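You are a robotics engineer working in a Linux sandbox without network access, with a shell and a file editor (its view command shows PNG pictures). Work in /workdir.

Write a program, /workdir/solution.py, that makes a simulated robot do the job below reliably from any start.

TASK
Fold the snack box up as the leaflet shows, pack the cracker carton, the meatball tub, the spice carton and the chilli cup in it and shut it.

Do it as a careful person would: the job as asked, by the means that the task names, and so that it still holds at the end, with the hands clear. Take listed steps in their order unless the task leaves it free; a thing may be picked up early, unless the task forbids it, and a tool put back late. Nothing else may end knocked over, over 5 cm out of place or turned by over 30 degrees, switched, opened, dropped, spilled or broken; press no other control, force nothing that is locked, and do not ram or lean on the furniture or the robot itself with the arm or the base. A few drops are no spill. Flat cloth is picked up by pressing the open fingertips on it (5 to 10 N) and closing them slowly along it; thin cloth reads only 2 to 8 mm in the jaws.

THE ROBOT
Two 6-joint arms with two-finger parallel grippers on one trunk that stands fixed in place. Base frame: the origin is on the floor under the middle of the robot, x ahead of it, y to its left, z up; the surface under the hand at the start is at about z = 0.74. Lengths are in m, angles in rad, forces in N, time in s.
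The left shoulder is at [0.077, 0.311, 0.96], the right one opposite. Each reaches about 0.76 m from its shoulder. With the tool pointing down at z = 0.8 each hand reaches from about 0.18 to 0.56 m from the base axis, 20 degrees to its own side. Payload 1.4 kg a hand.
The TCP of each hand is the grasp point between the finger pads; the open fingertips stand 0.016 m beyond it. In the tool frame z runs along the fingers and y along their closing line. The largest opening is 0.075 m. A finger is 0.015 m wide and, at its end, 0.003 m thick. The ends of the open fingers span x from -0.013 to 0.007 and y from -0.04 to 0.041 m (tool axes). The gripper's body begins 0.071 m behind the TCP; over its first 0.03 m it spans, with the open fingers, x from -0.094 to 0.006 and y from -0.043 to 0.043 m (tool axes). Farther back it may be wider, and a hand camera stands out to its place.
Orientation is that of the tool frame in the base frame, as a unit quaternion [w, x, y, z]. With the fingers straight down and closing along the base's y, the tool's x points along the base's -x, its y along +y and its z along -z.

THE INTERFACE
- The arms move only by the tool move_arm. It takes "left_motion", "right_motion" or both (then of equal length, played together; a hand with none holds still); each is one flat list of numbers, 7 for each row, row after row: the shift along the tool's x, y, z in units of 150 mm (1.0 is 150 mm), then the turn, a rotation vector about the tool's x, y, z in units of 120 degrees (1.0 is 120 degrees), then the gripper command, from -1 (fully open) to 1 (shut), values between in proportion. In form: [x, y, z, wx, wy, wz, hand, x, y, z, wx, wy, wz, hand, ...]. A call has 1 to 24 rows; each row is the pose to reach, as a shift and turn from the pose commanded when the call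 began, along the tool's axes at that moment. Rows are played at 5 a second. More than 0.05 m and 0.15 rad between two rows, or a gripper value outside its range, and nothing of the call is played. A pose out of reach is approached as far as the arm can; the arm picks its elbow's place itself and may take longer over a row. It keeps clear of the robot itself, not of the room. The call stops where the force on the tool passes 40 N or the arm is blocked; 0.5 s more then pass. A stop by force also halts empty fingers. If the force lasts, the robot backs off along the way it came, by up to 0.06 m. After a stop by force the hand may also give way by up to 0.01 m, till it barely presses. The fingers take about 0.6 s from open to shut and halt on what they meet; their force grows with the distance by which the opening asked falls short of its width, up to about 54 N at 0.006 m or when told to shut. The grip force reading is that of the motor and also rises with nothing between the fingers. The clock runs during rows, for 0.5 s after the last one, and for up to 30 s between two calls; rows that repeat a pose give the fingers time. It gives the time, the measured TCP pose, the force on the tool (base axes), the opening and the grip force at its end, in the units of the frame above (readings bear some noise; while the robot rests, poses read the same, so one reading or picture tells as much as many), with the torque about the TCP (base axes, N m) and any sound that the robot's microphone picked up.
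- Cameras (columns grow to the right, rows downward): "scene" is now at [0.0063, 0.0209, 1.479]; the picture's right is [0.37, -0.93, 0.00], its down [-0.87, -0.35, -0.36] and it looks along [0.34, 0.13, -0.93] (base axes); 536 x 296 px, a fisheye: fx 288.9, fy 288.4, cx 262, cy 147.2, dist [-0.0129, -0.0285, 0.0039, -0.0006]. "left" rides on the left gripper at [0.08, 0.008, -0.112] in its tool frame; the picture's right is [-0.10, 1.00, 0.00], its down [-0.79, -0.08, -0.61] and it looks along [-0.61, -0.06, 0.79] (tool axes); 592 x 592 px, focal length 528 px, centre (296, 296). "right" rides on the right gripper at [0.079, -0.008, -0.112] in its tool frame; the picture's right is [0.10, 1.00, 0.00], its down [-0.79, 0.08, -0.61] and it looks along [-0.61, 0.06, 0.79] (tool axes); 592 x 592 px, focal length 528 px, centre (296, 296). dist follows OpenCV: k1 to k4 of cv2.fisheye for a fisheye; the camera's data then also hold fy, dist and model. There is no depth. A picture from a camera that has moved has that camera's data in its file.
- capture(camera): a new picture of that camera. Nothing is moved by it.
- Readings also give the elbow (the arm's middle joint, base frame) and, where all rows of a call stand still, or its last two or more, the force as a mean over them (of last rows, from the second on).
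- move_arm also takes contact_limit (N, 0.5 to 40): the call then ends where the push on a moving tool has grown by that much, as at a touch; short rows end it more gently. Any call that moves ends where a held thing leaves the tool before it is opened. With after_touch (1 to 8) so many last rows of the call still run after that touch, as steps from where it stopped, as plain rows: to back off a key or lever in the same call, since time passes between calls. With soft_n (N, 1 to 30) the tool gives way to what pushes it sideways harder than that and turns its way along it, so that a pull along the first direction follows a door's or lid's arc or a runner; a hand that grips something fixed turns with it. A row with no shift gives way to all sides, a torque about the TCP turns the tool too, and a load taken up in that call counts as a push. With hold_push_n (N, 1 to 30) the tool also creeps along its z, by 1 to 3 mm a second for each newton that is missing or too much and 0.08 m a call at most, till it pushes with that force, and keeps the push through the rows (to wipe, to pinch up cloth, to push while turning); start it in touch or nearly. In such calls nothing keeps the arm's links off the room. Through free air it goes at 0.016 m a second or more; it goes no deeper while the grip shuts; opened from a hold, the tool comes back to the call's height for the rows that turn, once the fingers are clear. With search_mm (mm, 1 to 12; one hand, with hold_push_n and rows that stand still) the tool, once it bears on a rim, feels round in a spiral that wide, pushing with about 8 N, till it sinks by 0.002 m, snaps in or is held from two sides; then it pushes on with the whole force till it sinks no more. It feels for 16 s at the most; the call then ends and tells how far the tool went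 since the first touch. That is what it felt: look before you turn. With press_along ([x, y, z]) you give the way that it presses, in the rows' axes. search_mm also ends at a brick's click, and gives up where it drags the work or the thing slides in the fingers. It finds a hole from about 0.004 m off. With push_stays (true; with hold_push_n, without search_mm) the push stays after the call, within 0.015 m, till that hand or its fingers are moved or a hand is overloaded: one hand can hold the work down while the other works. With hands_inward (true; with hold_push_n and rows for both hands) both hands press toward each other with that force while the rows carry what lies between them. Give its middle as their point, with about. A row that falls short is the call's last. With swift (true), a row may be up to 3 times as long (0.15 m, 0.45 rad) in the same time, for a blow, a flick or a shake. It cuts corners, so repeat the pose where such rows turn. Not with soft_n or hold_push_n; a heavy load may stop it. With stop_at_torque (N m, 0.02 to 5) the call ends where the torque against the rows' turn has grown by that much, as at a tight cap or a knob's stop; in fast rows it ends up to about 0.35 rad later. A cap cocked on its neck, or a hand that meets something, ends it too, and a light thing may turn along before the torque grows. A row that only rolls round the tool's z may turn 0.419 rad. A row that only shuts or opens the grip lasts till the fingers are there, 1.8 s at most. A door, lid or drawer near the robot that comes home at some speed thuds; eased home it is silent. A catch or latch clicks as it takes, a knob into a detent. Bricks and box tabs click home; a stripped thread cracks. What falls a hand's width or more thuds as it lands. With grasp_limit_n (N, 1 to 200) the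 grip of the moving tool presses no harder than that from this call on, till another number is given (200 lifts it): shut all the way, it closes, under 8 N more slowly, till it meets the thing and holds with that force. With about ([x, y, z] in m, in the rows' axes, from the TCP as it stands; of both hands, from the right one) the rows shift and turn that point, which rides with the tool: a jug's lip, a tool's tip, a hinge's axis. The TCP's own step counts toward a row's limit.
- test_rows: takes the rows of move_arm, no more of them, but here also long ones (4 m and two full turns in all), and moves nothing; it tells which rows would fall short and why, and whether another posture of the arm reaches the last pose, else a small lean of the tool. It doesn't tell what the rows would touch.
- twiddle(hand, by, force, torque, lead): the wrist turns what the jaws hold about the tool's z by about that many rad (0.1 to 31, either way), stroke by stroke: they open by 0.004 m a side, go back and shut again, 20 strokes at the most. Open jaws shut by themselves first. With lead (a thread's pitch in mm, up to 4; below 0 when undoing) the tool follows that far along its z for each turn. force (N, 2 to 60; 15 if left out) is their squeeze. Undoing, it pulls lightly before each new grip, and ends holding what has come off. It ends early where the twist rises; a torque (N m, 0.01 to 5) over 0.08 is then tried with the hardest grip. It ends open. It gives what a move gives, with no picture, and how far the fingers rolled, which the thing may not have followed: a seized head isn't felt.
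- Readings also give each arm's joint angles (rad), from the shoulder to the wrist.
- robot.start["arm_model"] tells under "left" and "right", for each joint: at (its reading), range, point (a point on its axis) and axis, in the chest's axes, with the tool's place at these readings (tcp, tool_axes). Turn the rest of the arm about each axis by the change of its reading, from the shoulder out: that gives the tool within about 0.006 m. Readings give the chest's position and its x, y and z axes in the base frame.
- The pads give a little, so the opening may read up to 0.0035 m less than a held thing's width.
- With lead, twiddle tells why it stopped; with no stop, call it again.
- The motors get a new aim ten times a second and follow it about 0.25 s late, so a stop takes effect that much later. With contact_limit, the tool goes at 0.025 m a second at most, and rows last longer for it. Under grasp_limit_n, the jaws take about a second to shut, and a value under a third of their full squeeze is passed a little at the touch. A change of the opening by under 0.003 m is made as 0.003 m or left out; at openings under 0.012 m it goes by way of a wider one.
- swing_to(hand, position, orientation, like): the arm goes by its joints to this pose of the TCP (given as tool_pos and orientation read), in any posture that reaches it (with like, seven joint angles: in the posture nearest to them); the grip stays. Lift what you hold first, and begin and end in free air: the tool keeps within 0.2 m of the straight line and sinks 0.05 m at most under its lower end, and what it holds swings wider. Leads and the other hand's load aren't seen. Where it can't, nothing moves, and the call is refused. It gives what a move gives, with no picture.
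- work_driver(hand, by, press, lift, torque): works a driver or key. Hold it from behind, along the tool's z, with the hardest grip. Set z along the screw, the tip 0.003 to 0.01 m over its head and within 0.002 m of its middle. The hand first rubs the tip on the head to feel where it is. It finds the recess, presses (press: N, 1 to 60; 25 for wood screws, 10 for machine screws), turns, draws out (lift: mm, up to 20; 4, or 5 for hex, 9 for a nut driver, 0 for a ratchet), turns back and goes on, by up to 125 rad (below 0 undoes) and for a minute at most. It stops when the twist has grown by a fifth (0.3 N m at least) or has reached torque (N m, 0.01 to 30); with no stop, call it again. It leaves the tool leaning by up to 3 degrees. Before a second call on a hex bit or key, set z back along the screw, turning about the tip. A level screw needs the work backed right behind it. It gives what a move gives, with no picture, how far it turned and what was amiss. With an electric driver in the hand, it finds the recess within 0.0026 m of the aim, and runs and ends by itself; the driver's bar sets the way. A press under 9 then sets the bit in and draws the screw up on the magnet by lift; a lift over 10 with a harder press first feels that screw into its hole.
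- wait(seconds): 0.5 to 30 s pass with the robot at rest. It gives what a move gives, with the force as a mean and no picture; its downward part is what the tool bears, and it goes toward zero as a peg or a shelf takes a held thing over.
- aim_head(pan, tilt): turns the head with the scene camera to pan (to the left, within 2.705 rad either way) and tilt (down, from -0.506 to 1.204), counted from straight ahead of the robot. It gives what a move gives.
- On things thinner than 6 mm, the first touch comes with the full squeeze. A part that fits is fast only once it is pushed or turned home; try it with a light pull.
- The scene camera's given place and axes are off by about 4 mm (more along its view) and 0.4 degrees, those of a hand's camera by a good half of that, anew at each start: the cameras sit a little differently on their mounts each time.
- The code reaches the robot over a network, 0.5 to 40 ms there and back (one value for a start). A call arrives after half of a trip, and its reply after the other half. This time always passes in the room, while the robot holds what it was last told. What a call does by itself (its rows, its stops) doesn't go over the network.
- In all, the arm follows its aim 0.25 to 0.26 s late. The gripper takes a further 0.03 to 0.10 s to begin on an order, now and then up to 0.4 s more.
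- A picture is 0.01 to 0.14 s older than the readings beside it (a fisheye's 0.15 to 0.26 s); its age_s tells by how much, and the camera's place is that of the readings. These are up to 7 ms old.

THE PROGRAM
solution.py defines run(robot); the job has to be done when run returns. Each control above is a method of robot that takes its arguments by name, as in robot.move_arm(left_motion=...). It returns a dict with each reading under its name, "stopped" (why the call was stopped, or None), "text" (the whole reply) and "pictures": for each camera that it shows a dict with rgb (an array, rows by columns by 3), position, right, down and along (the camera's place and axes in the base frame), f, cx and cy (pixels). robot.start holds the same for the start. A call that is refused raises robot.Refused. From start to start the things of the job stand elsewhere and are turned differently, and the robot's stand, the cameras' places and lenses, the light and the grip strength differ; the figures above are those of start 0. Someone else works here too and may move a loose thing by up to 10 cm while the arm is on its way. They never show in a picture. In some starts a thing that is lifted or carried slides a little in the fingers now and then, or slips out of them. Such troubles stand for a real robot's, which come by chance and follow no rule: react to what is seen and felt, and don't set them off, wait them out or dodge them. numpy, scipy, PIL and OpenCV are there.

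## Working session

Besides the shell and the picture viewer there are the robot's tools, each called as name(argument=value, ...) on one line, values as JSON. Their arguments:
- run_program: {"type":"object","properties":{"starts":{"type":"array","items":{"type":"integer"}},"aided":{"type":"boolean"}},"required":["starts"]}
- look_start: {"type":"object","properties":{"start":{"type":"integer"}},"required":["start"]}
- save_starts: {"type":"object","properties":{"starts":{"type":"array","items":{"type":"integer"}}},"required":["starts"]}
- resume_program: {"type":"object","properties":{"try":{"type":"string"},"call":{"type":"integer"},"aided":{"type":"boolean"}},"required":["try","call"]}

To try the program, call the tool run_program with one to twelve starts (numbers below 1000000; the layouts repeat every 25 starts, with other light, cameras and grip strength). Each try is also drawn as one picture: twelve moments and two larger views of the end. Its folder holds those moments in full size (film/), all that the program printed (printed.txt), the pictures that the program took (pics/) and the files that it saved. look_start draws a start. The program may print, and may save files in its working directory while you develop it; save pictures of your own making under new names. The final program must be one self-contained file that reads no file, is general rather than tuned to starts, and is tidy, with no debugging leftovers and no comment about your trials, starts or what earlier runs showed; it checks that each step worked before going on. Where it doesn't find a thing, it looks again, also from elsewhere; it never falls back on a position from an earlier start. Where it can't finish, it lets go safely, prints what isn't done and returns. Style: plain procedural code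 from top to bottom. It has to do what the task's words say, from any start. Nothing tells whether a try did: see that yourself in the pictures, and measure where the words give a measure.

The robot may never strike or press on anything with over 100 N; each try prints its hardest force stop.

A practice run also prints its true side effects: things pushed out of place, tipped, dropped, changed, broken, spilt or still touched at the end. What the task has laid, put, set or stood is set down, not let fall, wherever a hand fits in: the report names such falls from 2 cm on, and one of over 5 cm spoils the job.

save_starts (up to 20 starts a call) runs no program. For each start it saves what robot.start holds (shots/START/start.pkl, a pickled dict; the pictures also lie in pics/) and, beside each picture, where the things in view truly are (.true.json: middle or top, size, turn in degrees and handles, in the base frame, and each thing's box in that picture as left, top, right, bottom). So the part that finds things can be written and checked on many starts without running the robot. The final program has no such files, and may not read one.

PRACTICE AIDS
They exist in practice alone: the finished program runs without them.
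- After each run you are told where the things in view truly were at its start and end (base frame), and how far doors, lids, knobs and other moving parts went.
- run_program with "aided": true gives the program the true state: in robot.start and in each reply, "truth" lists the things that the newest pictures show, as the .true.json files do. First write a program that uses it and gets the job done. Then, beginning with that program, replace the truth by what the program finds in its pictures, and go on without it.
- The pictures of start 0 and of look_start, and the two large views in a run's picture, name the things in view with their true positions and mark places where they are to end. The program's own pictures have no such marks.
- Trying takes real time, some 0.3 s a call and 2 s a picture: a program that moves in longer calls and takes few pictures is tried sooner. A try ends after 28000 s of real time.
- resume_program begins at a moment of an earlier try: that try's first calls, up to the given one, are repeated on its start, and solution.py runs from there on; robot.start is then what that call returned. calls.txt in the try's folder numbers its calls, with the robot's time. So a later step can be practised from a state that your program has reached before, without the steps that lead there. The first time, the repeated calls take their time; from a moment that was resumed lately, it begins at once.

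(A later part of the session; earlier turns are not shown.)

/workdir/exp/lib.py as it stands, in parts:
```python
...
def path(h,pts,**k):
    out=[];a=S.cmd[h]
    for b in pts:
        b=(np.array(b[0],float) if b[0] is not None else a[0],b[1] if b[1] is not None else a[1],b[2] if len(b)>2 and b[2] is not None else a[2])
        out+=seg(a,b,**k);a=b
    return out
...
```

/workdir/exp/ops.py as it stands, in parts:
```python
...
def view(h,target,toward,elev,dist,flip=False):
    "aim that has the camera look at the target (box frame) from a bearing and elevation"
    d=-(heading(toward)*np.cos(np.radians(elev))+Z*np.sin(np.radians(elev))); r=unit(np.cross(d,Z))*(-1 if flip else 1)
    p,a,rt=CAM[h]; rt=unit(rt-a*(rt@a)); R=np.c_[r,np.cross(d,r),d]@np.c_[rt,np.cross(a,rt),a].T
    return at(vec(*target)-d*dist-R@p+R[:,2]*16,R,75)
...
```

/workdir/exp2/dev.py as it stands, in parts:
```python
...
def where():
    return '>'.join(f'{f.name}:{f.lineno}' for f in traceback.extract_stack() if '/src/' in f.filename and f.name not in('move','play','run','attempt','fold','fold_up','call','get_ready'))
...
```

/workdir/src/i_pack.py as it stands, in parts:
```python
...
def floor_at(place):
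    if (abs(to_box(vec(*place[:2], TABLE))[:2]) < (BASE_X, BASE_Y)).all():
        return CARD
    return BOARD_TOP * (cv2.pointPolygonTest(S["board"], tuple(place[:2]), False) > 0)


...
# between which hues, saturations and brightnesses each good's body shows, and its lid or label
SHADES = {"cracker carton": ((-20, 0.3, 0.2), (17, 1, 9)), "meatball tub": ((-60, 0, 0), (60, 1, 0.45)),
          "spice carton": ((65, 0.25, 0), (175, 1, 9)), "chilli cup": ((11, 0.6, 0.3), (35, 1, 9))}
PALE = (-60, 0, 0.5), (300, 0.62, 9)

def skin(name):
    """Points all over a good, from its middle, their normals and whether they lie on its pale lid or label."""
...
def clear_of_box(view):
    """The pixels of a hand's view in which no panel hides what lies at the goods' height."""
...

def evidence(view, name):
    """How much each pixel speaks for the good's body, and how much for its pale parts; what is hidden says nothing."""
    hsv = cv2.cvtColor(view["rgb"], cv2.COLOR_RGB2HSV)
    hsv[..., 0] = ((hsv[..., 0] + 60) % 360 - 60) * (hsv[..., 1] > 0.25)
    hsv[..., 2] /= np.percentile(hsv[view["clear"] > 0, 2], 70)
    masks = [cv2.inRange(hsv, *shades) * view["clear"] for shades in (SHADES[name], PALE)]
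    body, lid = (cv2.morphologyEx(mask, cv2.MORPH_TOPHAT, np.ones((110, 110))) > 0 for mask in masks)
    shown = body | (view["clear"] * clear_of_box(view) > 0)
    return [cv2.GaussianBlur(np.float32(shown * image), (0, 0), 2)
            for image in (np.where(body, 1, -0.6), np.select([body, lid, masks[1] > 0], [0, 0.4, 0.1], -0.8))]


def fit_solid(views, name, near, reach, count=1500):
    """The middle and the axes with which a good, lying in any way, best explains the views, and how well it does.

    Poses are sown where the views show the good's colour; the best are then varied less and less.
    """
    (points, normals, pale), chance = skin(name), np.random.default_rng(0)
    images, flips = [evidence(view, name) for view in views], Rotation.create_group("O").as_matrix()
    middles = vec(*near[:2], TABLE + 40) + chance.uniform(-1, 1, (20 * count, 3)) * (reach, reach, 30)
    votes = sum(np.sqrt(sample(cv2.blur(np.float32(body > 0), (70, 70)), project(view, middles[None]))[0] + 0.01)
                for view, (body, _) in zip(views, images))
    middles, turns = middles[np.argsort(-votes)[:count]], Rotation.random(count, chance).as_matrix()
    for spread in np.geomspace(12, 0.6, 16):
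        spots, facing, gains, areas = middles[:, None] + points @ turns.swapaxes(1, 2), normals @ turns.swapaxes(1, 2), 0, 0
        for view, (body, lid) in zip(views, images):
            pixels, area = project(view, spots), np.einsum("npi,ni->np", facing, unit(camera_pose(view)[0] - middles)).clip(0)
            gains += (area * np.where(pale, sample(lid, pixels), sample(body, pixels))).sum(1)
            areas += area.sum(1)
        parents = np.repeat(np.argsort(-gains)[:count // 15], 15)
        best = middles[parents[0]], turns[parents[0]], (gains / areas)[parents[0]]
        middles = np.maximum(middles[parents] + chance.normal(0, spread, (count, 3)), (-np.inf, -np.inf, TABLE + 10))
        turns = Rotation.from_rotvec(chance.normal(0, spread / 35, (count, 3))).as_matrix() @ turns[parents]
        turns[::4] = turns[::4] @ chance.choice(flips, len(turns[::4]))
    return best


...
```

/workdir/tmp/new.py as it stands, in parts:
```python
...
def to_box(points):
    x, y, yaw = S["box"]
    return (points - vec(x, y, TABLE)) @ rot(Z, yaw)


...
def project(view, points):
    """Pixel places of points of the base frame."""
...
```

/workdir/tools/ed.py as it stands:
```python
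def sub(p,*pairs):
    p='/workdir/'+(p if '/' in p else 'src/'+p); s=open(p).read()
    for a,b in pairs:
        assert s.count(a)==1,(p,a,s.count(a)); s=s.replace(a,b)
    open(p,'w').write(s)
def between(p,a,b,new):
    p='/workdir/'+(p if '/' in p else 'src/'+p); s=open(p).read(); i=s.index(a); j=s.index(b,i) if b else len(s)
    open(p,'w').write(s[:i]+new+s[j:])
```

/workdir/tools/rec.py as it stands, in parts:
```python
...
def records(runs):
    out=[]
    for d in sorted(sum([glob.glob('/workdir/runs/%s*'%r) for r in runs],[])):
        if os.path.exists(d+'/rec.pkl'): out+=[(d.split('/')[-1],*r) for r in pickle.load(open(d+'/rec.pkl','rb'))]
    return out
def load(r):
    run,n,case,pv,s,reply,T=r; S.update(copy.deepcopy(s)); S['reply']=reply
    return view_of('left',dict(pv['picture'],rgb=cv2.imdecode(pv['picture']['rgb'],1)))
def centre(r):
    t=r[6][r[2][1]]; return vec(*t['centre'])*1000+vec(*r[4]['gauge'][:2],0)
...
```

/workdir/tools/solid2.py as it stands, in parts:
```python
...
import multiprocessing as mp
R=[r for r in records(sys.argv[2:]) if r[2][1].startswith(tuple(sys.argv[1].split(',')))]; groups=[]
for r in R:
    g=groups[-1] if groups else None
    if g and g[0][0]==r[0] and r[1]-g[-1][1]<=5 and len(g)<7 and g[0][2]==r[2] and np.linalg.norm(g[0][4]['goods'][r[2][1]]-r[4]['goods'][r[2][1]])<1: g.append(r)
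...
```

```bash
cd /workdir; cat tools/ed.py; python - <<'E'
import sys; sys.path.insert(0,'tools')
from ed import *
sub('src/i_pack.py',[('"meatball tub": ((-60, 0, 0), (60, 1, 0.45))','"meatball tub": ((-60, 0, 0), (300, 0.32, 0.47))')])
sub('tools/solid2.py',[("; groups=[]\n","; groups=[]\nfor r in R: r[4].setdefault('goods',{r[2][1]:centre(r)+vec(40,-30,0)})\n")])
E
time python tools/solid2.py mea 128 129
```

```text
def sub(p,*pairs):
    p='/workdir/'+(p if '/' in p else 'src/'+p); s=open(p).read()
    for a,b in pairs:
        assert s.count(a)==1,(p,a,s.count(a)); s=s.replace(a,b)
    open(p,'w').write(s)
def between(p,a,b,new):
    p='/workdir/'+(p if '/' in p else 'src/'+p); s=open(p).read(); i=s.index(a); j=s.index(b,i) if b else len(s)
    open(p,'w').write(s[:i]+new+s[j:])Traceback (most recent call last):
  File "<stdin>", line 3, in <module>
  File "/workdir/tools/ed.py", line 3, in sub
    for a,b in pairs:
        ^^^
ValueError: not enough values to unpack (expected 2, got 1)
Traceback (most recent call last):
  File "/workdir/tools/solid2.py", line 8, in <module>
    if g and g[0][0]==r[0] and r[1]-g[-1][1]<=5 and len(g)<7 and g[0][2]==r[2] and np.linalg.norm(g[0][4]['goods'][r[2][1]]-r[4]['goods'][r[2][1]])<1: g.append(r)
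                                                                                                  ~~~~~~~^^^^^^^^^
KeyError: 'goods'

real	0m1.084s
user	0m0.597s
sys	0m0.430s
```

```bash
cd /workdir; python - <<'E'
import sys; sys.path.insert(0,'tools')
from ed import *
sub('src/i_pack.py',('"meatball tub": ((-60, 0, 0), (60, 1, 0.45))','"meatball tub": ((-60, 0, 0), (300, 0.32, 0.47))'))
sub('tools/solid2.py',("; groups=[]\n","; groups=[]\nfor r in R: r[4].setdefault('goods',{r[2][1]:centre(r)+vec(40,-30,0)})\n"))
E
time python tools/solid2.py mea 128 129
```

```text
   2   61 mea f9 t  0 d 40 | 0.22 175 t104
   2   78 mea f9 t  0 d 40 | 0.28  13 t 30
   2  117 mea f9 t 82 d 40 | 0.31   6 t 58 | 0.34 err [ 2. -0. -1.] tilt 73
   2  133 mea f9 t 82 d 40 | 0.40   4 t 81 | 0.16 err [ 3. -3. -2.] tilt 80
   5   63 mea f9 t 82 d 40 | 0.31   4 t 82 | 0.26 err [ 3. -2.  1.] tilt 80
   5  389 mea f9 t 82 d 40 | 0.28   4 t 82 | 0.21 err [ 1. -4. -2.] tilt 82
   5  407 mea f9 t 82 d 40 | 0.11  95 t 73
   9   63 mea f9 t 82 d 40 | 0.30   7 t 78 | 0.31 err [-1. -1.  3.] tilt 81
   9   79 mea f9 t 82 d 40 | 0.18  98 t 41
1001  879 mea f3 t 82 d 11 | 0.22  50 t 27
1001  972 mea f3 t  0 d 99 | 0.21 211 t 53
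1002  864 mea f3 t180 d 67 | 0.61   5 t128 | 0.60 err [ 2. -4. -5.] tilt 159
1002  920 mea f3 t180 d 13 | 0.53   4 t127 | 0.44 err [ 0. -1. -3.] tilt 124
1002  975 mea f3 t180 d 41 | 0.69   2 t159 | 0.65 err [ 1. -3. -2.] tilt 180
1002 1070 mea f3 t180 d  7 | 0.52   8 t102 | 0.56 err [ 2. -2. -5.] tilt 124
1002 1107 mea f3 t180 d 17 | 0.62  10 t172 | 0.64 err [ 2. -2. -4.] tilt 135
1004  856 mea f3 t 82 d  1 | 0.20  41 t  8
1005  944 mea f0 t  0 d 47 | 0.46   1 t  4 | 0.39 err [-0. -1. -0.] tilt 3
1006  842 mea f9 t 82 d  6 | 0.32   5 t 70 | 0.32 err [ 1. -3.  1.] tilt 74
1009  878 mea f3 t 82 d  5 | 0.28   6 t 67 | 0.20 err [-7. -3. -1.] tilt 67
1009  913 mea f3 t 82 d 96 | 0.25 168 t 52
1009 1081 mea f3 t 82 d 36 | 0.27  56 t 28
1009 1207 mea f3 t 82 d 35 | 0.27   8 t 61 | 0.20 err [-15. -15. -19.] tilt 41
1011  862 mea f3 t 82 d  4 | 0.29   4 t 80 | 0.21 err [ 34. -20. -17.] tilt 26
1011 1006 mea f3 t 82 d 99 | 0.26 282 t 65
1011 1059 mea f3 t 82 d 96 | 0.25 242 t 59
1011 1210 mea f3 t 82 d 96 | 0.27 254 t 60
1012  845 mea f3 t 82 d 11 | 0.29  67 t 35
1012  982 mea f3 t 82 d 42 | 0.27  60 t 31
1012 1067 mea f3 t 82 d 26 | 0.27  10 t 86 | 0.24 err [102. -28.  35.] tilt 55
1012 1117 mea f3 t 82 d 10 | 0.27  83 t 36
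1015  946 mea f3 t  8 d 12 | 0.30   6 t  9 | 0.16 err [ 7. -7. -4.] tilt 10
1015 1172 mea f3 t  0 d100 | 0.27 242 t 59
1019  880 mea f0 t  0 d 46 | 0.37   5 t  5 | 0.28 err [-1. -2. -1.] tilt 3
1001  935 mea f3 t 82 d104 | 0.25 108 t 28
1001 1027 mea f3 t  0 d112 | 0.31 262 t 74
1001 1249 mea f3 t  0 d101 | 0.28 236 t 58
1004  912 mea f3 t 82 d106 | 0.25 210 t 57
1004  967 mea f3 t 82 d107 | 0.27 235 t 55
1009  970 mea f3 t 82 d110 | 0.29 233 t 59
1009 1135 mea f3 t 82 d121 | 0.28 272 t 61
1011  917 mea f3 t 82 d100 | 0.29 267 t 68
1011 1117 mea f3 t 82 d101 | 0.33 310 t 66
1012  873 mea f3 t 82 d111 | 0.25 189 t 54
1012 1141 mea f3 t 82 d402 | 0.23 269 t 64
1015 1003 mea f3 t  0 d104 | 0.28 167 t 52
1019  908 mea f0 t  0 d144 | 0.35 278 t 56
real	1m43.079s
user	3m16.123s
sys	0m1.607s
```

```bash
cd /workdir; cat > tools/solid3.py <<'E'
"draw the evidence and the fit for chosen groups"
import sys; sys.path[:0]=['/workdir/tools']
from rec import *
rows=[]
for a in sys.argv[1:]:
    run,n=a.split(':'); rs=[r for r in records([run]) if r[1]>=int(n)][:3]; name=rs[0][2][1]; vs=[load(r) for r in rs]; c=centre(rs[0])
    m,F,s=dev.fit_solid(vs,name,rs[0][4].get('goods',{name:c+vec(40,-30,0)})[name],100); P,N,pale=dev.skin(name); ims=[]; print(a,s,to_box(m))
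    for v in vs:
        im=np.uint8(v['rgb'].clip(0,255))[...,::-1].copy(); vis=N@F.T@toward_camera(v,m)>0; b,l=dev.evidence(v,name)
        for p,w in zip(project(v,m+P@F.T)[vis],pale[vis]): cv2.circle(im,tuple(int(x) for x in p),2,(0,0,255) if w else (0,255,255),-1)
        ims+=[cv2.resize(im,(250,250)),cv2.resize(np.uint8(np.dstack([l.clip(0,.5)*510,(b==0)*90,(b>0.3)*255])),(250,250))]
    rows.append(np.hstack(ims))
cv2.imwrite('/workdir/tmp/a.png',np.vstack(rows))
E
python tools/solid3.py 129_start1001:879 129_start1012:845 129_start1011:1117 129_start1019:908 128_start2:61
```

```text
129_start1001:879 0.21822351654796507 [16.7 -1.6 10. ]Traceback (most recent call last):
  File "/workdir/tools/solid3.py", line 9, in <module>
    im=np.uint8(v['rgb'].clip(0,255))[...,::-1].copy(); vis=N@F.T@toward_camera(v,m)>0; b,l=dev.evidence(v,name)
                                                                  ^^^^^^^^^^^^^
NameError: name 'toward_camera' is not defined
```

View /workdir/tmp/a.png

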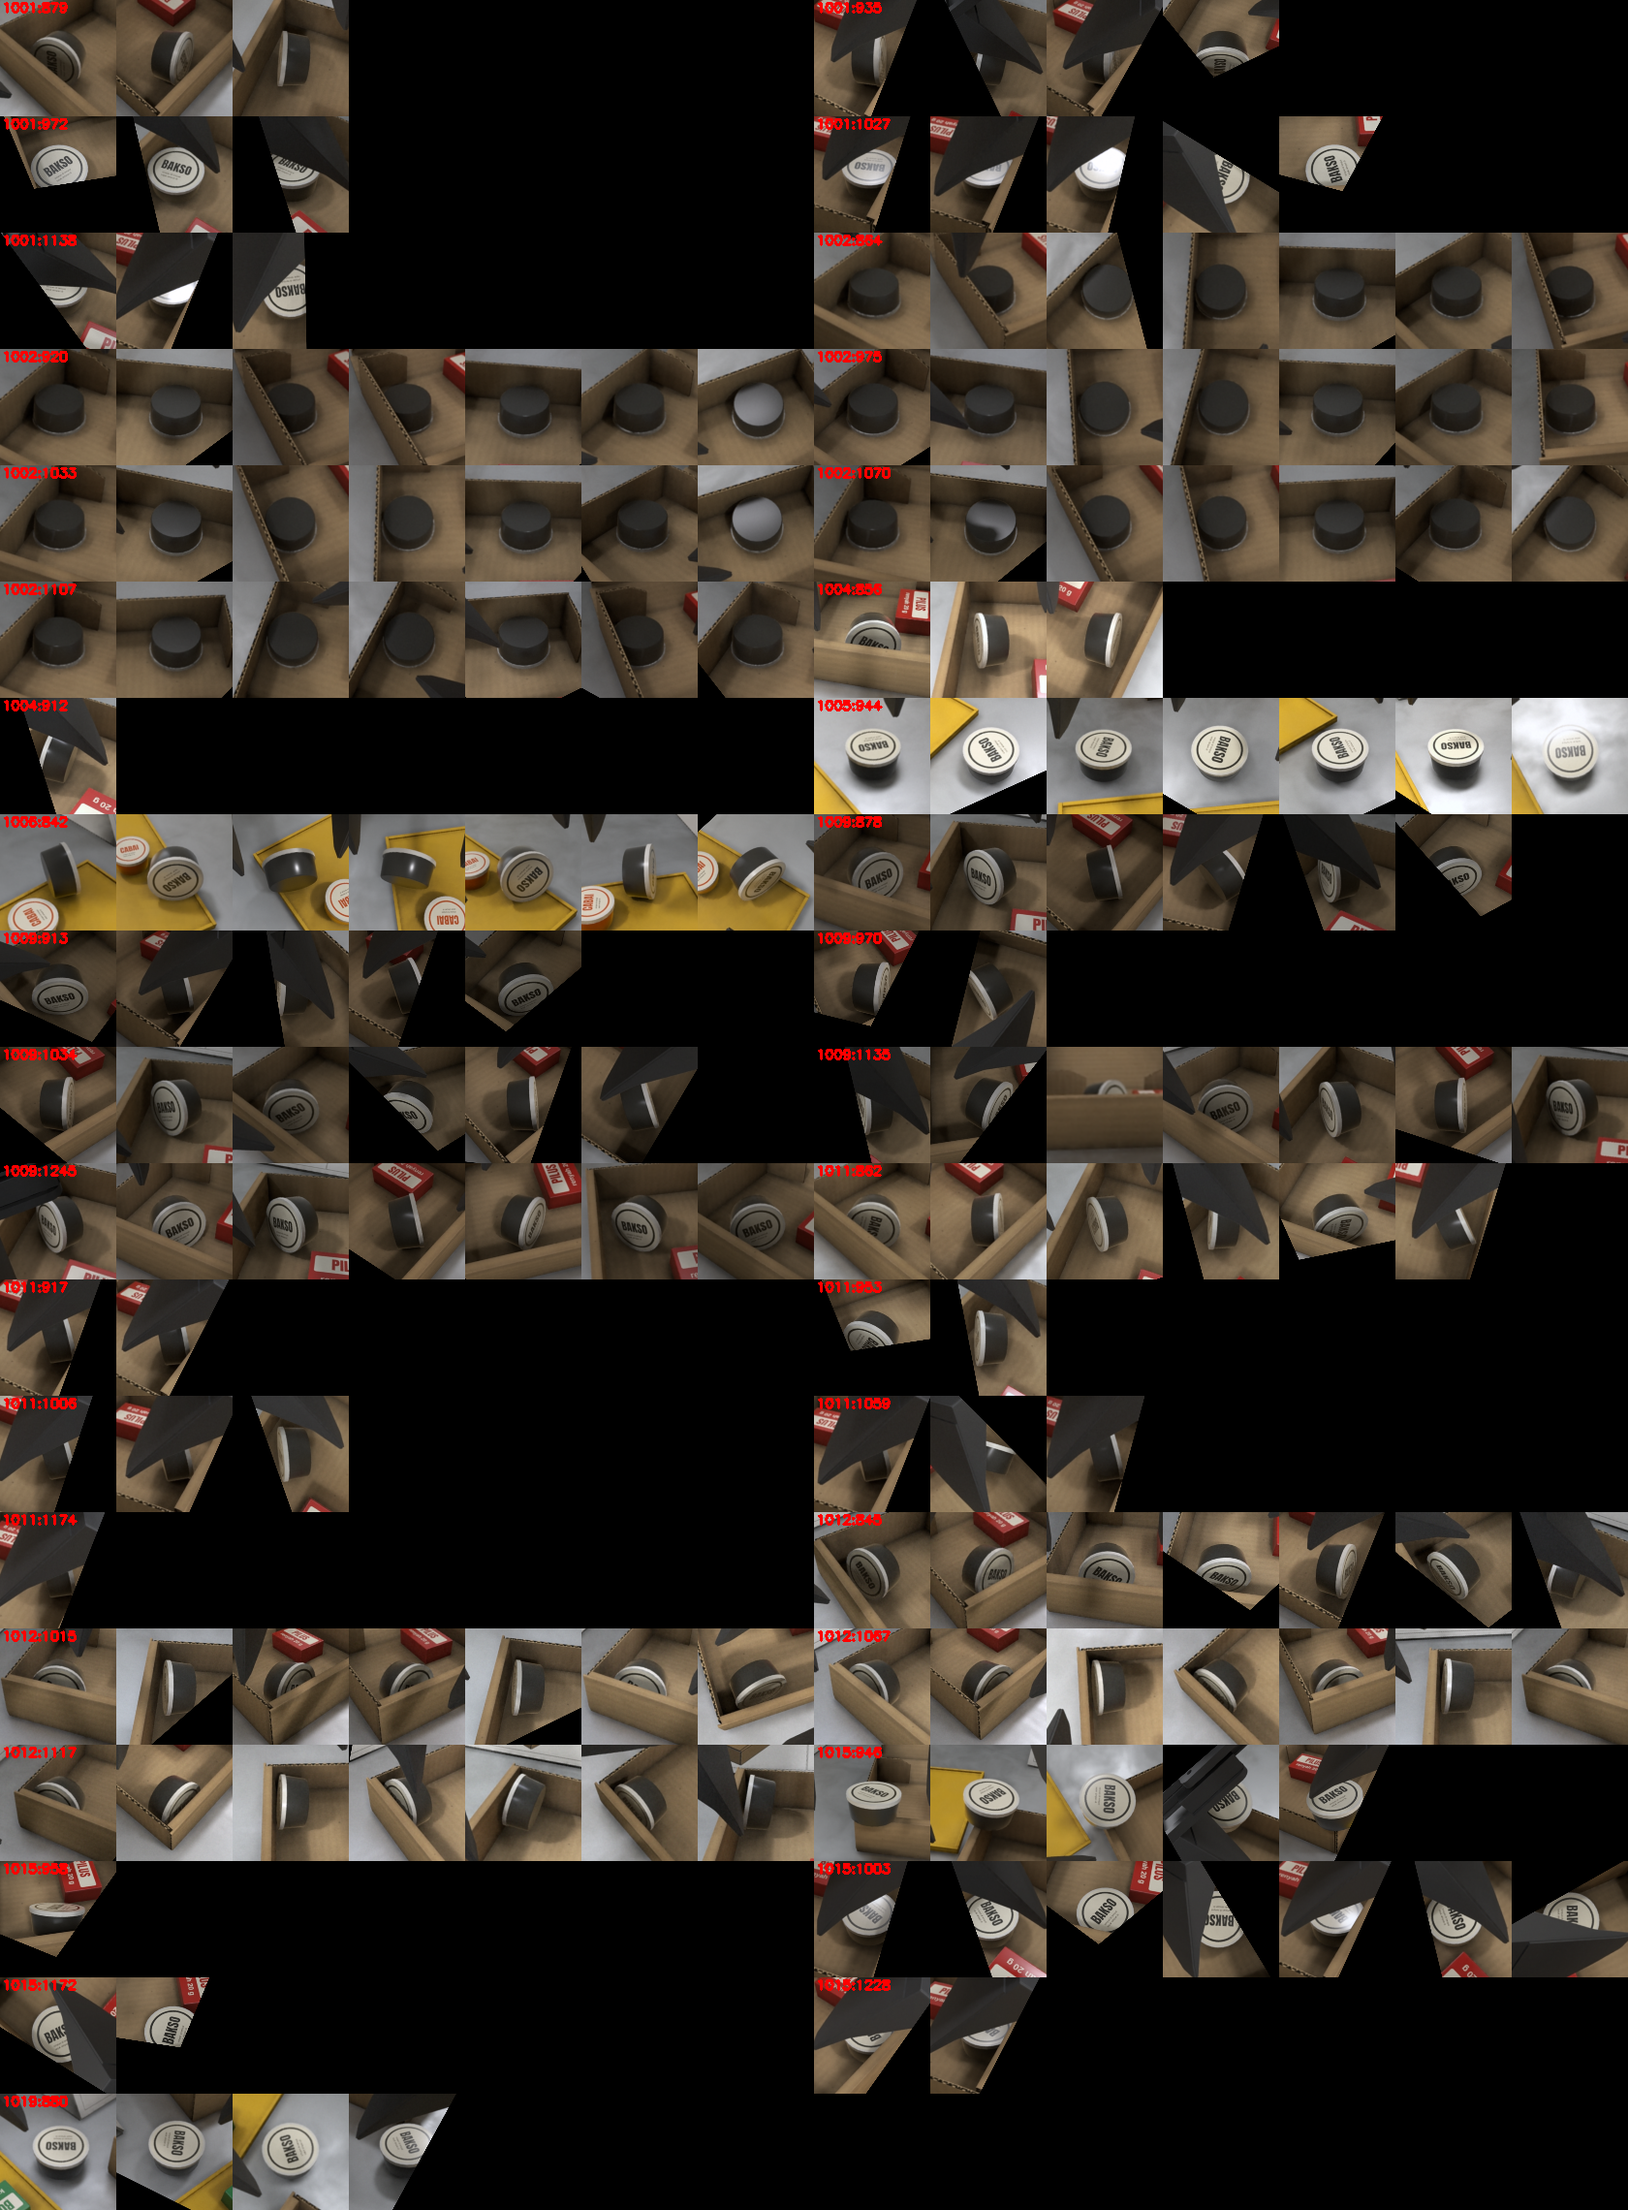

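```bash
cd /workdir; sed -i 's/toward_camera(v,m)/unit(camera_pose(v)[0]-m)/' tools/solid3.py; rm tmp/a.png; python tools/solid3.py 129_start1001:879 129_start1012:845 129_start1011:1117 129_start1019:908 128_start2:61
```

```text
129_start1001:879 0.21822351654796507 [16.7 -1.6 10. ]
129_start1012:845 0.2936432705519028 [ 23.7 -22.6  10. ]
129_start1011:1117 0.33347115601131816 [ 208.  -180.6   48.6]
129_start1019:908 0.34522700465432626 [ 210.1 -149.5   60.2]
128_start2:61 0.21972747080039848 [170.2 263.9  56.7]
```

View /workdir/tmp/a.png

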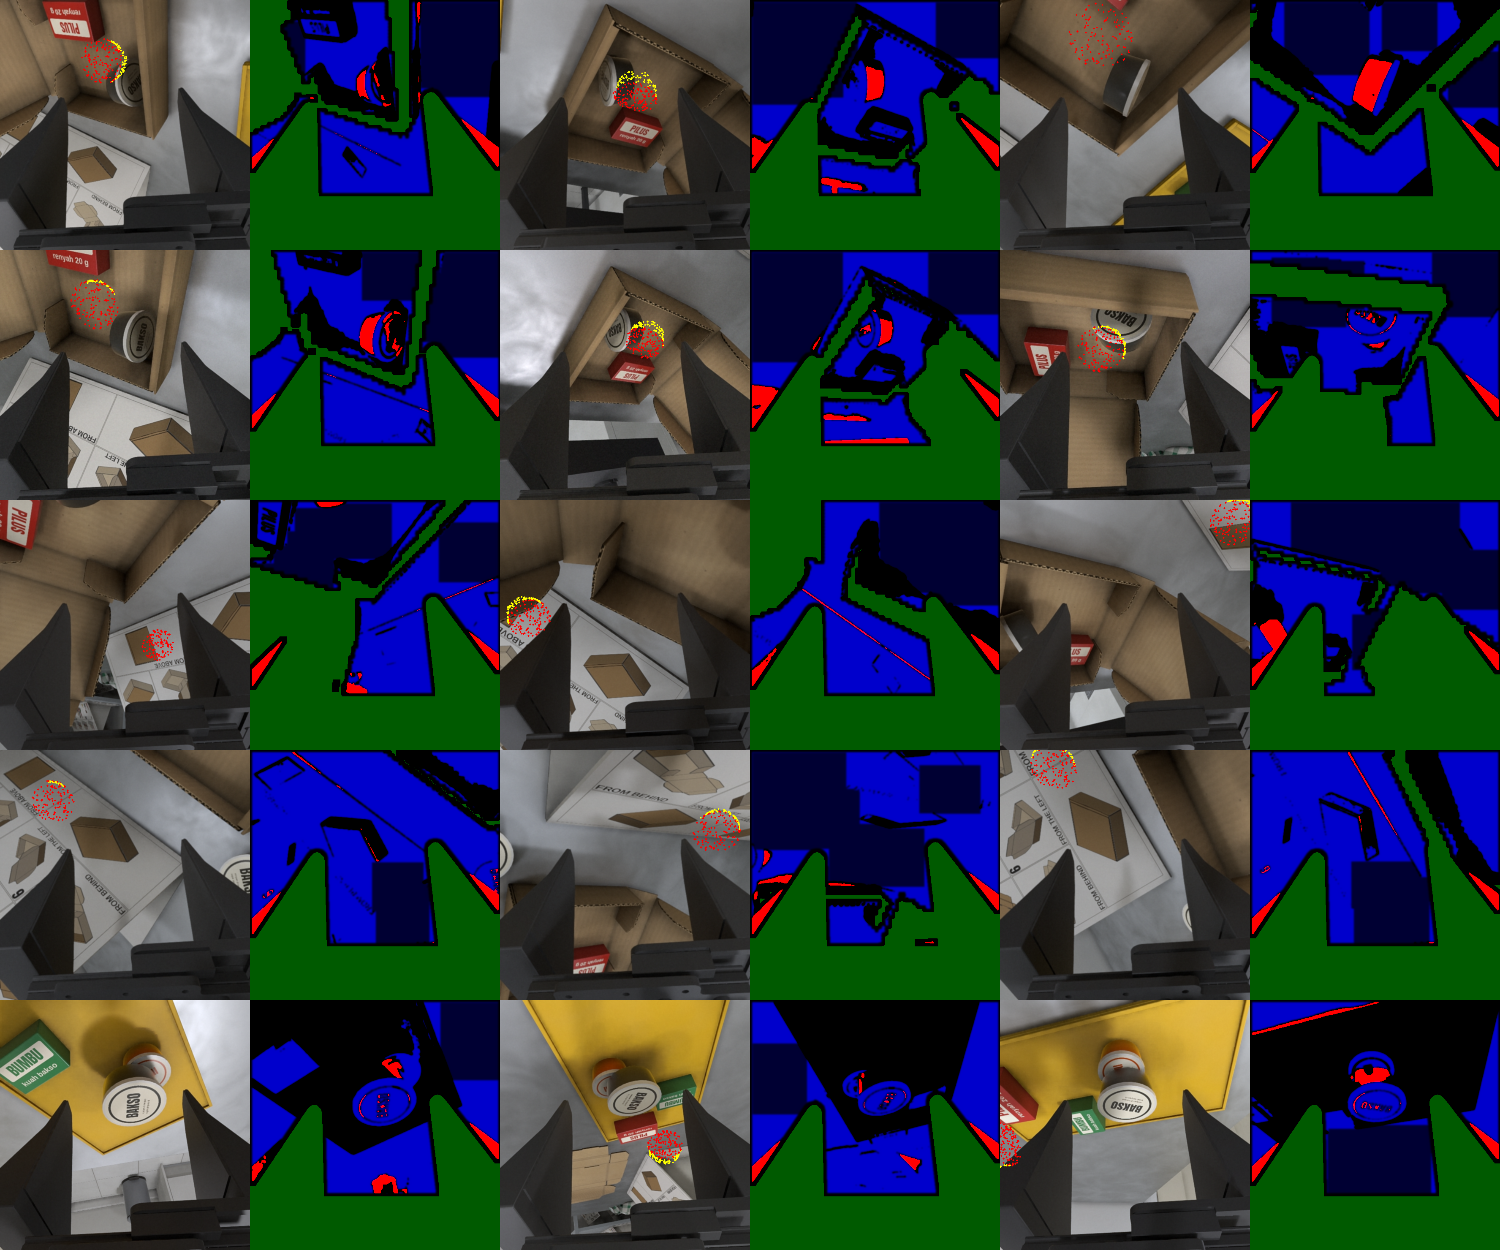

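```bash
cd /workdir; python - <<'E'
import sys; sys.path.insert(0,'tools')
from ed import *
between('i_pack.py','def evidence(','def fit_solid(','''def evidence(view, name):
    """How much each pixel speaks for the good's body, and how much for its pale parts; what is hidden or dim says nothing."""
    hsv, clear = cv2.cvtColor(view["rgb"], cv2.COLOR_RGB2HSV), cv2.erode(np.uint8(view["clear"]), np.ones((25, 25)))
    hsv[..., 0] = ((hsv[..., 0] + 60) % 360 - 60) * (hsv[..., 1] > 0.25)
    hsv[..., 2] /= np.percentile(hsv[clear > 0, 2], 70)
    body = cv2.morphologyEx(cv2.inRange(hsv, *SHADES[name]) * clear, cv2.MORPH_TOPHAT, np.ones((110, 110))) > 0
    pale, beside = cv2.inRange(hsv, *PALE) > 0, np.minimum(0.4, 3 * cv2.blur(np.float32(body), (45, 45)))
    shown = body | (clear * clear_of_box(view) > 0) & (hsv[..., 2] > 0.35)
    return [cv2.GaussianBlur(np.float32(shown * image), (0, 0), 2)
            for image in (np.where(body, 1, -0.6), np.select([body, pale], [0, beside], -0.8))]


''')
sub('i_pack.py',('PALE = (-60, 0, 0.5)','PALE = (-60, 0, 0.35)'))
E
time python tools/solid2.py mea 128 129
```

```text
   2   61 mea f9 t  0 d 40 | 0.19   6 t  3 | 0.20 err [ 4. -4. -2.] tilt 5
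   2   78 mea f9 t  0 d 40 | 0.18  14 t 22
   2  117 mea f9 t 82 d 40 | 0.48   3 t 77 | 0.45 err [ 2. -2. -1.] tilt 79
   2  133 mea f9 t 82 d 40 | 0.35   4 t 81 | 0.14 err [ 2. -3. -1.] tilt 81
   5   63 mea f9 t 82 d 40 | 0.29   4 t 84 | 0.19 err [ 1. -4. -0.] tilt 82
   5  389 mea f9 t 82 d 40 | 0.27   4 t 82 | 0.21 err [ 1. -4. -3.] tilt 82
   5  407 mea f9 t 82 d 40 | 0.00 137 t 20
   9   63 mea f9 t 82 d 40 | 0.27   6 t 80 | 0.29 err [-1. -1.  2.] tilt 82
   9   79 mea f9 t 82 d 40 | 0.05  48 t 49
1001  879 mea f3 t 82 d 11 | 0.33   3 t 77 | 0.22 err [ 1.  1. -1.] tilt 74
1001  972 mea f3 t  0 d 99 | 0.10 209 t 60
1002  864 mea f3 t180 d 67 | 0.61   1 t131 | 0.68 err [ 0. -2. -4.] tilt 126
1002  920 mea f3 t180 d 13 | 0.64   3 t125 | 0.52 err [ 1. -1. -3.] tilt 125
1002  975 mea f3 t180 d 41 | 0.74   6 t130 | 0.72 err [ 1.  0. -3.] tilt 126
1002 1070 mea f3 t180 d  7 | 0.53   5 t121 | 0.65 err [ 2. -2. -4.] tilt 124
1002 1107 mea f3 t180 d 17 | 0.70   8 t178 | 0.72 err [ 3. -2. -4.] tilt 133
1004  856 mea f3 t 82 d  1 | 0.31   2 t 71 | 0.23 err [ 0.  0. -2.] tilt 73
1005  944 mea f0 t  0 d 47 | 0.42   3 t  7 | 0.35 err [-1. -1. -2.] tilt 7
1006  842 mea f9 t 82 d  6 | 0.30   5 t 71 | 0.28 err [ 1. -2.  1.] tilt 78
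1009  878 mea f3 t 82 d  5 | 0.25   6 t 66 | 0.17 err [-2.  2. -4.] tilt 67
1009  913 mea f3 t 82 d 96 | 0.16   4 t 71 | 0.16 err [-1.  3.  0.] tilt 75
1009 1081 mea f3 t 82 d 36 | 0.29   2 t 73 | 0.27 err [ 1.  2. -2.] tilt 75
1009 1207 mea f3 t 82 d 35 | 0.23   7 t 69 | 0.13 err [4. 4. 1.] tilt 79
1011  862 mea f3 t 82 d  4 | 0.30   3 t 71 | 0.25 err [-1.  2. -2.] tilt 68
1011 1006 mea f3 t 82 d 99 | 0.25  24 t 87 | 0.27 err [ 11.  -4. -10.] tilt 90
1011 1059 mea f3 t 82 d 96 | 0.12  16 t 95 | 0.12 err [ 4. -9. -8.] tilt 102
1011 1210 mea f3 t 82 d 96 | 0.23  14 t106 | 0.15 err [ -1.  -3. -14.] tilt 115
1012  845 mea f3 t 82 d 11 | 0.24   3 t 68 | 0.20 err [ 1.  1. -2.] tilt 70
1012  982 mea f3 t 82 d 42 | 0.33   3 t 68 | 0.31 err [1. 1. 0.] tilt 73
1012 1067 mea f3 t 82 d 26 | 0.33   4 t 77 | 0.28 err [ 3.  1. -2.] tilt 74
1012 1117 mea f3 t 82 d 10 | 0.34   4 t 80 | 0.28 err [ 2.  0. -2.] tilt 71
1015  946 mea f3 t  8 d 12 | 0.15  16 t  6 | 0.08 err [  3. -16. -22.] tilt 22
1015 1172 mea f3 t  0 d100 | 0.08 253 t 60
1019  880 mea f0 t  0 d 46 | 0.22   5 t  2 | 0.15 err [-3. -1. -1.] tilt 2
1001  935 mea f3 t 82 d104 | 0.20   2 t 72 | 0.16 err [-1.  1.  1.] tilt 72
1001 1027 mea f3 t  0 d112 | 0.10 231 t 58
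1001 1249 mea f3 t  0 d101 | 0.10 232 t 58
1004  912 mea f3 t 82 d106 | 0.25   4 t 72 | 0.13 err [-1.  1. -2.] tilt 72
1004  967 mea f3 t 82 d107 | 0.10 273 t 60
1009  970 mea f3 t 82 d110 | 0.32  10 t 83 | 0.14 err [ 1. -2. -8.] tilt 82
1009 1135 mea f3 t 82 d121 | 0.15   6 t 96 | 0.07 err [ 6.  1. -1.] tilt 98
1011  917 mea f3 t 82 d100 | 0.22   2 t 74 | 0.19 err [ 0.  1. -3.] tilt 71
1011 1117 mea f3 t 82 d101 | 0.14  29 t 79 | 0.15 err [-19. -17. -19.] tilt 109
1012  873 mea f3 t 82 d111 | 0.30   3 t 73 | 0.14 err [ 0.  2. -1.] tilt 72
1012 1141 mea f3 t 82 d402 | 0.02 572 t143
1015 1003 mea f3 t  0 d104 | 0.03 247 t 69
1019  908 mea f0 t  0 d144 | 0.09 172 t 35
real	2m25.735s
user	4m40.342s
sys	0m2.256s
```

```bash
cd /workdir; python - <<'E'
import sys; sys.path.insert(0,'tools')
from ed import *
sub('i_pack.py',('''        spots, facing, gains, areas = middles[:, None] + points @ turns.swapaxes(1, 2), normals @ turns.swapaxes(1, 2), 0, 0
''','''        middles[:, 2] = np.maximum(middles[:, 2], TABLE + floor_at(near) - 3 - (turns[:, 2] @ points.T).min(1))
        spots, facing, gains, areas = middles[:, None] + points @ turns.swapaxes(1, 2), normals @ turns.swapaxes(1, 2), 0, 0
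'''),('''np.maximum(middles[parents] + chance.normal(0, spread, (count, 3)), (-np.inf, -np.inf, TABLE + 10))''','''middles[parents] + chance.normal(0, spread, (count, 3))'''))
E
time python tools/solid2.py mea,cra,spi,chi 128 129 > tmp/o.txt; awk '{print}' tmp/o.txt | sed 's/err //; s/  */ /g' | paste - - | column -t -s$'\t'
```

```text
real	5m45.798s
user	11m3.668s
sys	0m12.687s
bash: column: command not found
```

```bash
cd /workdir; sed 's/err //; s/  */ /g; s/\. / /g; s/tilt/t/' tmp/o.txt | paste - - 
```

```text
 2 61 mea f9 t 0 d 40 | 0.19 5 t 1 | 0.20 [ 4 -4 -1.] t 4	 2 78 mea f9 t 0 d 40 | 0.18 13 t 20
 2 117 mea f9 t 82 d 40 | 0.50 3 t 80 | 0.45 [ 2 -2 -1.] t 79	 2 133 mea f9 t 82 d 40 | 0.35 4 t 80 | 0.14 [ 1 -3 -1.] t 81
 2 244 cra f0 t102 d 40 | 0.76 2 t105 | 0.76 [ 1 -2 -2.] t 102	 2 263 cra f0 t102 d 40 | 0.91 2 t100 | 0.83 [ 2 -1 -1.] t 101
 2 295 cra f0 t180 d 40 | 0.90 3 t175 | 0.71 [ 3 -1 -1.] t 176	 2 313 cra f0 t180 d 40 | 0.90 4 t179 | 0.43 [ 3 -3 -1.] t 179
 2 421 spi f9 t 51 d 40 | 0.54 5 t 74 | 0.60 [ 2 -3 -0.] t 49	 2 485 spi f9 t 90 d 40 | 0.67 4 t 91 | 0.43 [ 2 -2 1.] t 90
 2 502 spi f9 t 90 d 40 | 0.00 199 t 41	 5 63 mea f9 t 82 d 40 | 0.29 3 t 85 | 0.19 [ 2 -4 -1.] t 81
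 5 108 spi f0 t 21 d 40 | 0.45 5 t 7 | 0.53 [ 2 -6 -2.] t 23	 5 150 spi f9 t 90 d 40 | 0.59 4 t 93 | 0.45 [ 1 -4 -2.] t 92
 5 166 spi f9 t 90 d 40 | 0.00 159 t 41	 5 269 chi f0 t 81 d 40 | 0.46 3 t 74 | 0.30 [-0 -4 -0.] t 76
 5 286 chi f0 t 81 d 40 | 0.00 50 t 37	 5 389 mea f9 t 82 d 40 | 0.27 5 t 82 | 0.21 [ 1 -4 -3.] t 82
 5 407 mea f9 t 82 d 40 | 0.00 149 t105	 9 63 mea f9 t 82 d 40 | 0.27 3 t 83 | 0.29 [-1 -1 3.] t 82
 9 79 mea f9 t 82 d 40 | 0.05 46 t 48	 9 176 chi f9 t 0 d 40 | 0.25 6 t 11 | 0.21 [ 1 -3 -2.] t 4
 9 226 cra f9 t 81 d 40 | 0.66 3 t 91 | 0.60 [ 1 -0 -1.] t 87	 9 244 cra f9 t 81 d 40 | 0.57 4 t 94 | 0.22 [ 2 -0 -2.] t 93
 9 348 spi f9 t 5 d 40 | 0.57 3 t 7 | 0.56 [ 0 -2 0.] t 2	 9 373 chi f9 t 8 d 40 | 0.30 2 t 8 | 0.30 [ 1 -3 -0.] t 7
 9 395 chi f0 t 81 d 40 | 0.37 3 t 73 | 0.16 [ 2 -1 1.] t 73	 9 410 chi f0 t 81 d 40 | 0.20 124 t126
 15 62 cra f9 t 0 d 40 | 0.71 3 t 0 | 0.66 [ 1 -3 -1.] t 0	 15 110 spi f9 t 5 d 40 | 0.51 5 t 23 | 0.53 [ 1 -4 -1.] t 7
 15 136 spi f9 t 90 d 40 | 0.83 2 t 90 | 0.54 [ 0 -3 -1.] t 91	 15 153 spi f9 t 90 d 40 | 0.00 67 t 81
 15 256 chi f9 t 0 d 40 | 0.30 4 t 3 | 0.19 [ 2 -3 -1.] t 4	 15 272 chi f9 t 0 d 40 | 0.24 3 t 5 | 0.18 [ 0 -4 -3.] t 3
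 15 398 cra f0 t 90 d 40 | 0.72 5 t 90 | 0.73 [ 2 -4 -1.] t 90	 15 417 cra f0 t 90 d 40 | 0.71 5 t 89 | 0.64 [ 2 -4 -1.] t 89
 18 62 cra f9 t 4 d 40 | 0.58 1 t 11 | 0.61 [ 1 -0 1.] t 9	 18 88 spi f0 t 94 d 40 | 0.76 2 t 91 | 0.76 [ 2 -0 -2.] t 91
 18 105 spi f0 t 94 d 40 | 0.70 5 t 92 | 0.70 [ 3 1 -3.] t 93	 18 257 chi f9 t 81 d 40 | 0.26 5 t 79 | 0.35 [ 1 2 -1.] t 81
 18 273 chi f9 t 81 d 40 | 0.37 3 t 79 | 0.38 [ 1 1 -2.] t 80	 18 327 cra f9 t 90 d 40 | 0.69 1 t 90 | 0.46 [ 0 0 -0.] t 90
 18 346 cra f9 t 90 d 40 | 0.00 42 t157	 18 450 chi f9 t 81 d 40 | 0.22 79 t 63
 18 467 chi f9 t 81 d 40 | 0.24 4 t 76 | 0.10 [ 2 -1 3.] t 78	 22 74 chi f9 t 0 d 40 | 0.31 2 t 1 | 0.24 [-2 -0 1.] t 2
 22 129 chi f9 t 0 d 40 | 0.30 3 t 2 | 0.32 [-1 1 2.] t 1	 22 147 chi f9 t 0 d 40 | 0.19 4 t 6 | 0.24 [-1 -0 3.] t 6
 22 191 cra f9 t 89 d 40 | 0.72 2 t 90 | 0.67 [-2 -0 2.] t 92	 22 218 cra f9 t 90 d 40 | 0.59 2 t 91 | 0.45 [0 2 2.] t 88
 22 237 cra f9 t 90 d 40 | 0.00 56 t 53	1001 806 cra f9 t 91 d 4 | 0.78 6 t 90 | 0.68 [ 2 -3 -2.] t 90
1001 879 mea f3 t 82 d 11 | 0.33 2 t 78 | 0.22 [ 1 1 -2.] t 73	1001 972 mea f3 t 0 d 99 | 0.09 181 t 57
1002 797 cra f0 t 90 d 52 | 0.64 4 t 90 | 0.70 [-2 -3 -1.] t 91	1002 864 mea f3 t180 d 67 | 0.61 6 t179 | 0.64 [ 1 -3 -1.] t 177
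1002 920 mea f3 t180 d 13 | 0.62 3 t178 | 0.51 [ 2 -3 -1.] t 177	1002 975 mea f3 t180 d 41 | 0.72 3 t175 | 0.72 [ 2 -2 -1.] t 177
1002 1070 mea f3 t180 d 7 | 0.45 3 t172 | 0.61 [ 2 -2 -1.] t 177	1002 1107 mea f3 t180 d 17 | 0.70 5 t179 | 0.70 [ 3 -5 -2.] t 179
1004 786 cra f9 t 90 d 6 | 0.61 4 t 89 | 0.68 [ 2 -4 -0.] t 89	1004 856 mea f3 t 82 d 1 | 0.31 3 t 70 | 0.23 [-1 0 -2.] t 72
1005 771 cra f3 t180 d 48 | 0.79 1 t176 | 0.84 [ 2 -1 -0.] t 177	1005 806 cra f9 t178 d 17 | 0.59 2 t170 | 0.59 [ 2 -2 -1.] t 178
1005 840 cra f9 t 90 d 2 | 0.53 5 t 90 | 0.59 [ 3 -3 -1.] t 90	1005 874 cra f9 t 90 d 6 | 0.65 2 t 93 | 0.69 [ 0 -2 -0.] t 91
1005 944 mea f0 t 0 d 47 | 0.41 2 t 3 | 0.34 [-1 -1 -1.] t 6	1005 1000 spi f3 t 6 d 15 | 0.56 2 t 8 | 0.51 [ 2 -2 -1.] t 8
1005 1071 chi f9 t 81 d 8 | 0.62 2 t 80 | 0.54 [ 2 -1 0.] t 80	1006 774 cra f0 t 44 d 61 | 0.46 178 t 88
1006 842 mea f9 t 82 d 6 | 0.30 4 t 72 | 0.28 [ 2 -2 1.] t 78	1006 907 spi f3 t 0 d 12 | 0.52 1 t 1 | 0.54 [ 0 -1 0.] t 3
1006 964 chi f9 t 81 d 4 | 0.57 2 t 81 | 0.61 [-1 1 1.] t 82	1007 772 cra f3 t 90 d 22 | 0.72 2 t 90 | 0.71 [ 2 -0 0.] t 91
1007 840 cra f3 t 0 d 3 | 0.00 86 t 75	1007 902 spi f3 t 90 d 14 | 0.67 2 t 90 | 0.68 [-0 -2 0.] t 89
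1007 974 chi f9 t 81 d 7 | 0.41 3 t 80 | 0.44 [ 2 -1 -1.] t 80	1007 1010 chi f9 t 0 d 41 | 0.17 4 t 6 | 0.20 [ 2 -3 -0.] t 4
1009 806 cra f9 t 90 d 8 | 0.52 1 t 94 | 0.61 [ 1 -0 -2.] t 92	1009 878 mea f3 t 82 d 5 | 0.24 6 t 64 | 0.16 [-2 4 -2.] t 69
1009 913 mea f3 t 82 d 96 | 0.17 5 t 71 | 0.17 [-0 3 0.] t 76	1009 1081 mea f3 t 82 d 36 | 0.29 2 t 74 | 0.27 [-0 1 -2.] t 75
1009 1207 mea f3 t 82 d 35 | 0.23 4 t 66 | 0.13 [4 4 1.] t 78	1011 790 cra f0 t 90 d 22 | 0.79 1 t 89 | 0.79 [ 1 -1 0.] t 90
1011 862 mea f3 t 82 d 4 | 0.30 3 t 69 | 0.25 [-1 1 -2.] t 70	1011 1006 mea f3 t 82 d 99 | 0.28 6 t 94 | 0.23 [ 0 -0 -2.] t 74
1011 1059 mea f3 t 82 d 96 | 0.13 2 t 75 | 0.14 [-1 -7 0.] t 98	1011 1210 mea f3 t 82 d 96 | 0.18 5 t132 | 0.11 [-4 4 -1.] t 140
1012 772 cra f0 t 90 d 4 | 0.72 4 t 90 | 0.72 [ 2 -4 -1.] t 90	1012 845 mea f3 t 82 d 11 | 0.24 3 t 68 | 0.20 [ 2 2 -2.] t 70
1012 982 mea f3 t 82 d 42 | 0.34 3 t 71 | 0.31 [ 0 1 -0.] t 73	1012 1067 mea f3 t 82 d 26 | 0.33 4 t 76 | 0.28 [ 3 1 -2.] t 75
1012 1117 mea f3 t 82 d 10 | 0.34 4 t 79 | 0.28 [ 3 0 -2.] t 71	1015 772 cra f3 t 0 d 10 | 0.62 2 t 1 | 0.60 [-0 -2 -1.] t 1
1015 806 cra f3 t 0 d 3 | 0.51 2 t 2 | 0.57 [ 0 -1 -0.] t 1	1015 946 mea f3 t 8 d 12 | 0.15 16 t 5 | 0.08 [ 3 -16 -22.] t 21
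1015 1172 mea f3 t 0 d100 | 0.07 247 t 57	1018 776 cra f9 t 90 d 10 | 0.48 2 t 88 | 0.46 [ 3 -1 1.] t 91
1018 842 cra f3 t 0 d 16 | 0.00 83 t 75	1018 902 spi f9 t 90 d 9 | 0.69 1 t 91 | 0.65 [ 0 -1 1.] t 92
1018 972 chi f9 t 81 d 6 | 0.46 3 t 80 | 0.41 [ 3 -1 -1.] t 81	1019 795 cra f3 t 0 d 7 | 0.69 2 t 2 | 0.65 [-0 -2 -0.] t 2
1019 827 cra f3 t 0 d 1 | 0.61 3 t 1 | 0.64 [-1 -3 -1.] t 1	1019 880 mea f0 t 0 d 46 | 0.22 5 t 3 | 0.15 [-3 -1 -1.] t 4
1001 935 mea f3 t 82 d104 | 0.20 2 t 73 | 0.16 [-1 2 -1.] t 69	1001 1027 mea f3 t 0 d112 | 0.06 233 t 57
1001 1249 mea f3 t 0 d101 | 0.09 207 t 59	1004 912 mea f3 t 82 d106 | 0.25 4 t 72 | 0.14 [-1 1 -2.] t 71
1004 967 mea f3 t 82 d107 | 0.09 252 t 61	1009 772 cra f9 t 0 d215 | 0.82 167 t179
1009 970 mea f3 t 82 d110 | 0.31 5 t 82 | 0.15 [ 10 -10 -3.] t 74	1009 1135 mea f3 t 82 d121 | 0.15 7 t 97 | 0.07 [6 1 0.] t 99
1011 917 mea f3 t 82 d100 | 0.22 2 t 73 | 0.19 [-1 2 -2.] t 70	1011 1117 mea f3 t 82 d101 | 0.13 12 t 79 | 0.13 [ 0 -13 -0.] t 94
1012 873 mea f3 t 82 d111 | 0.30 3 t 72 | 0.14 [ 1 2 -1.] t 74	1012 1141 mea f3 t 82 d402 | 0.02 580 t124
1015 1003 mea f3 t 0 d104 | 0.05 250 t 62	1019 908 mea f0 t 0 d144 | 0.09 159 t 34
```

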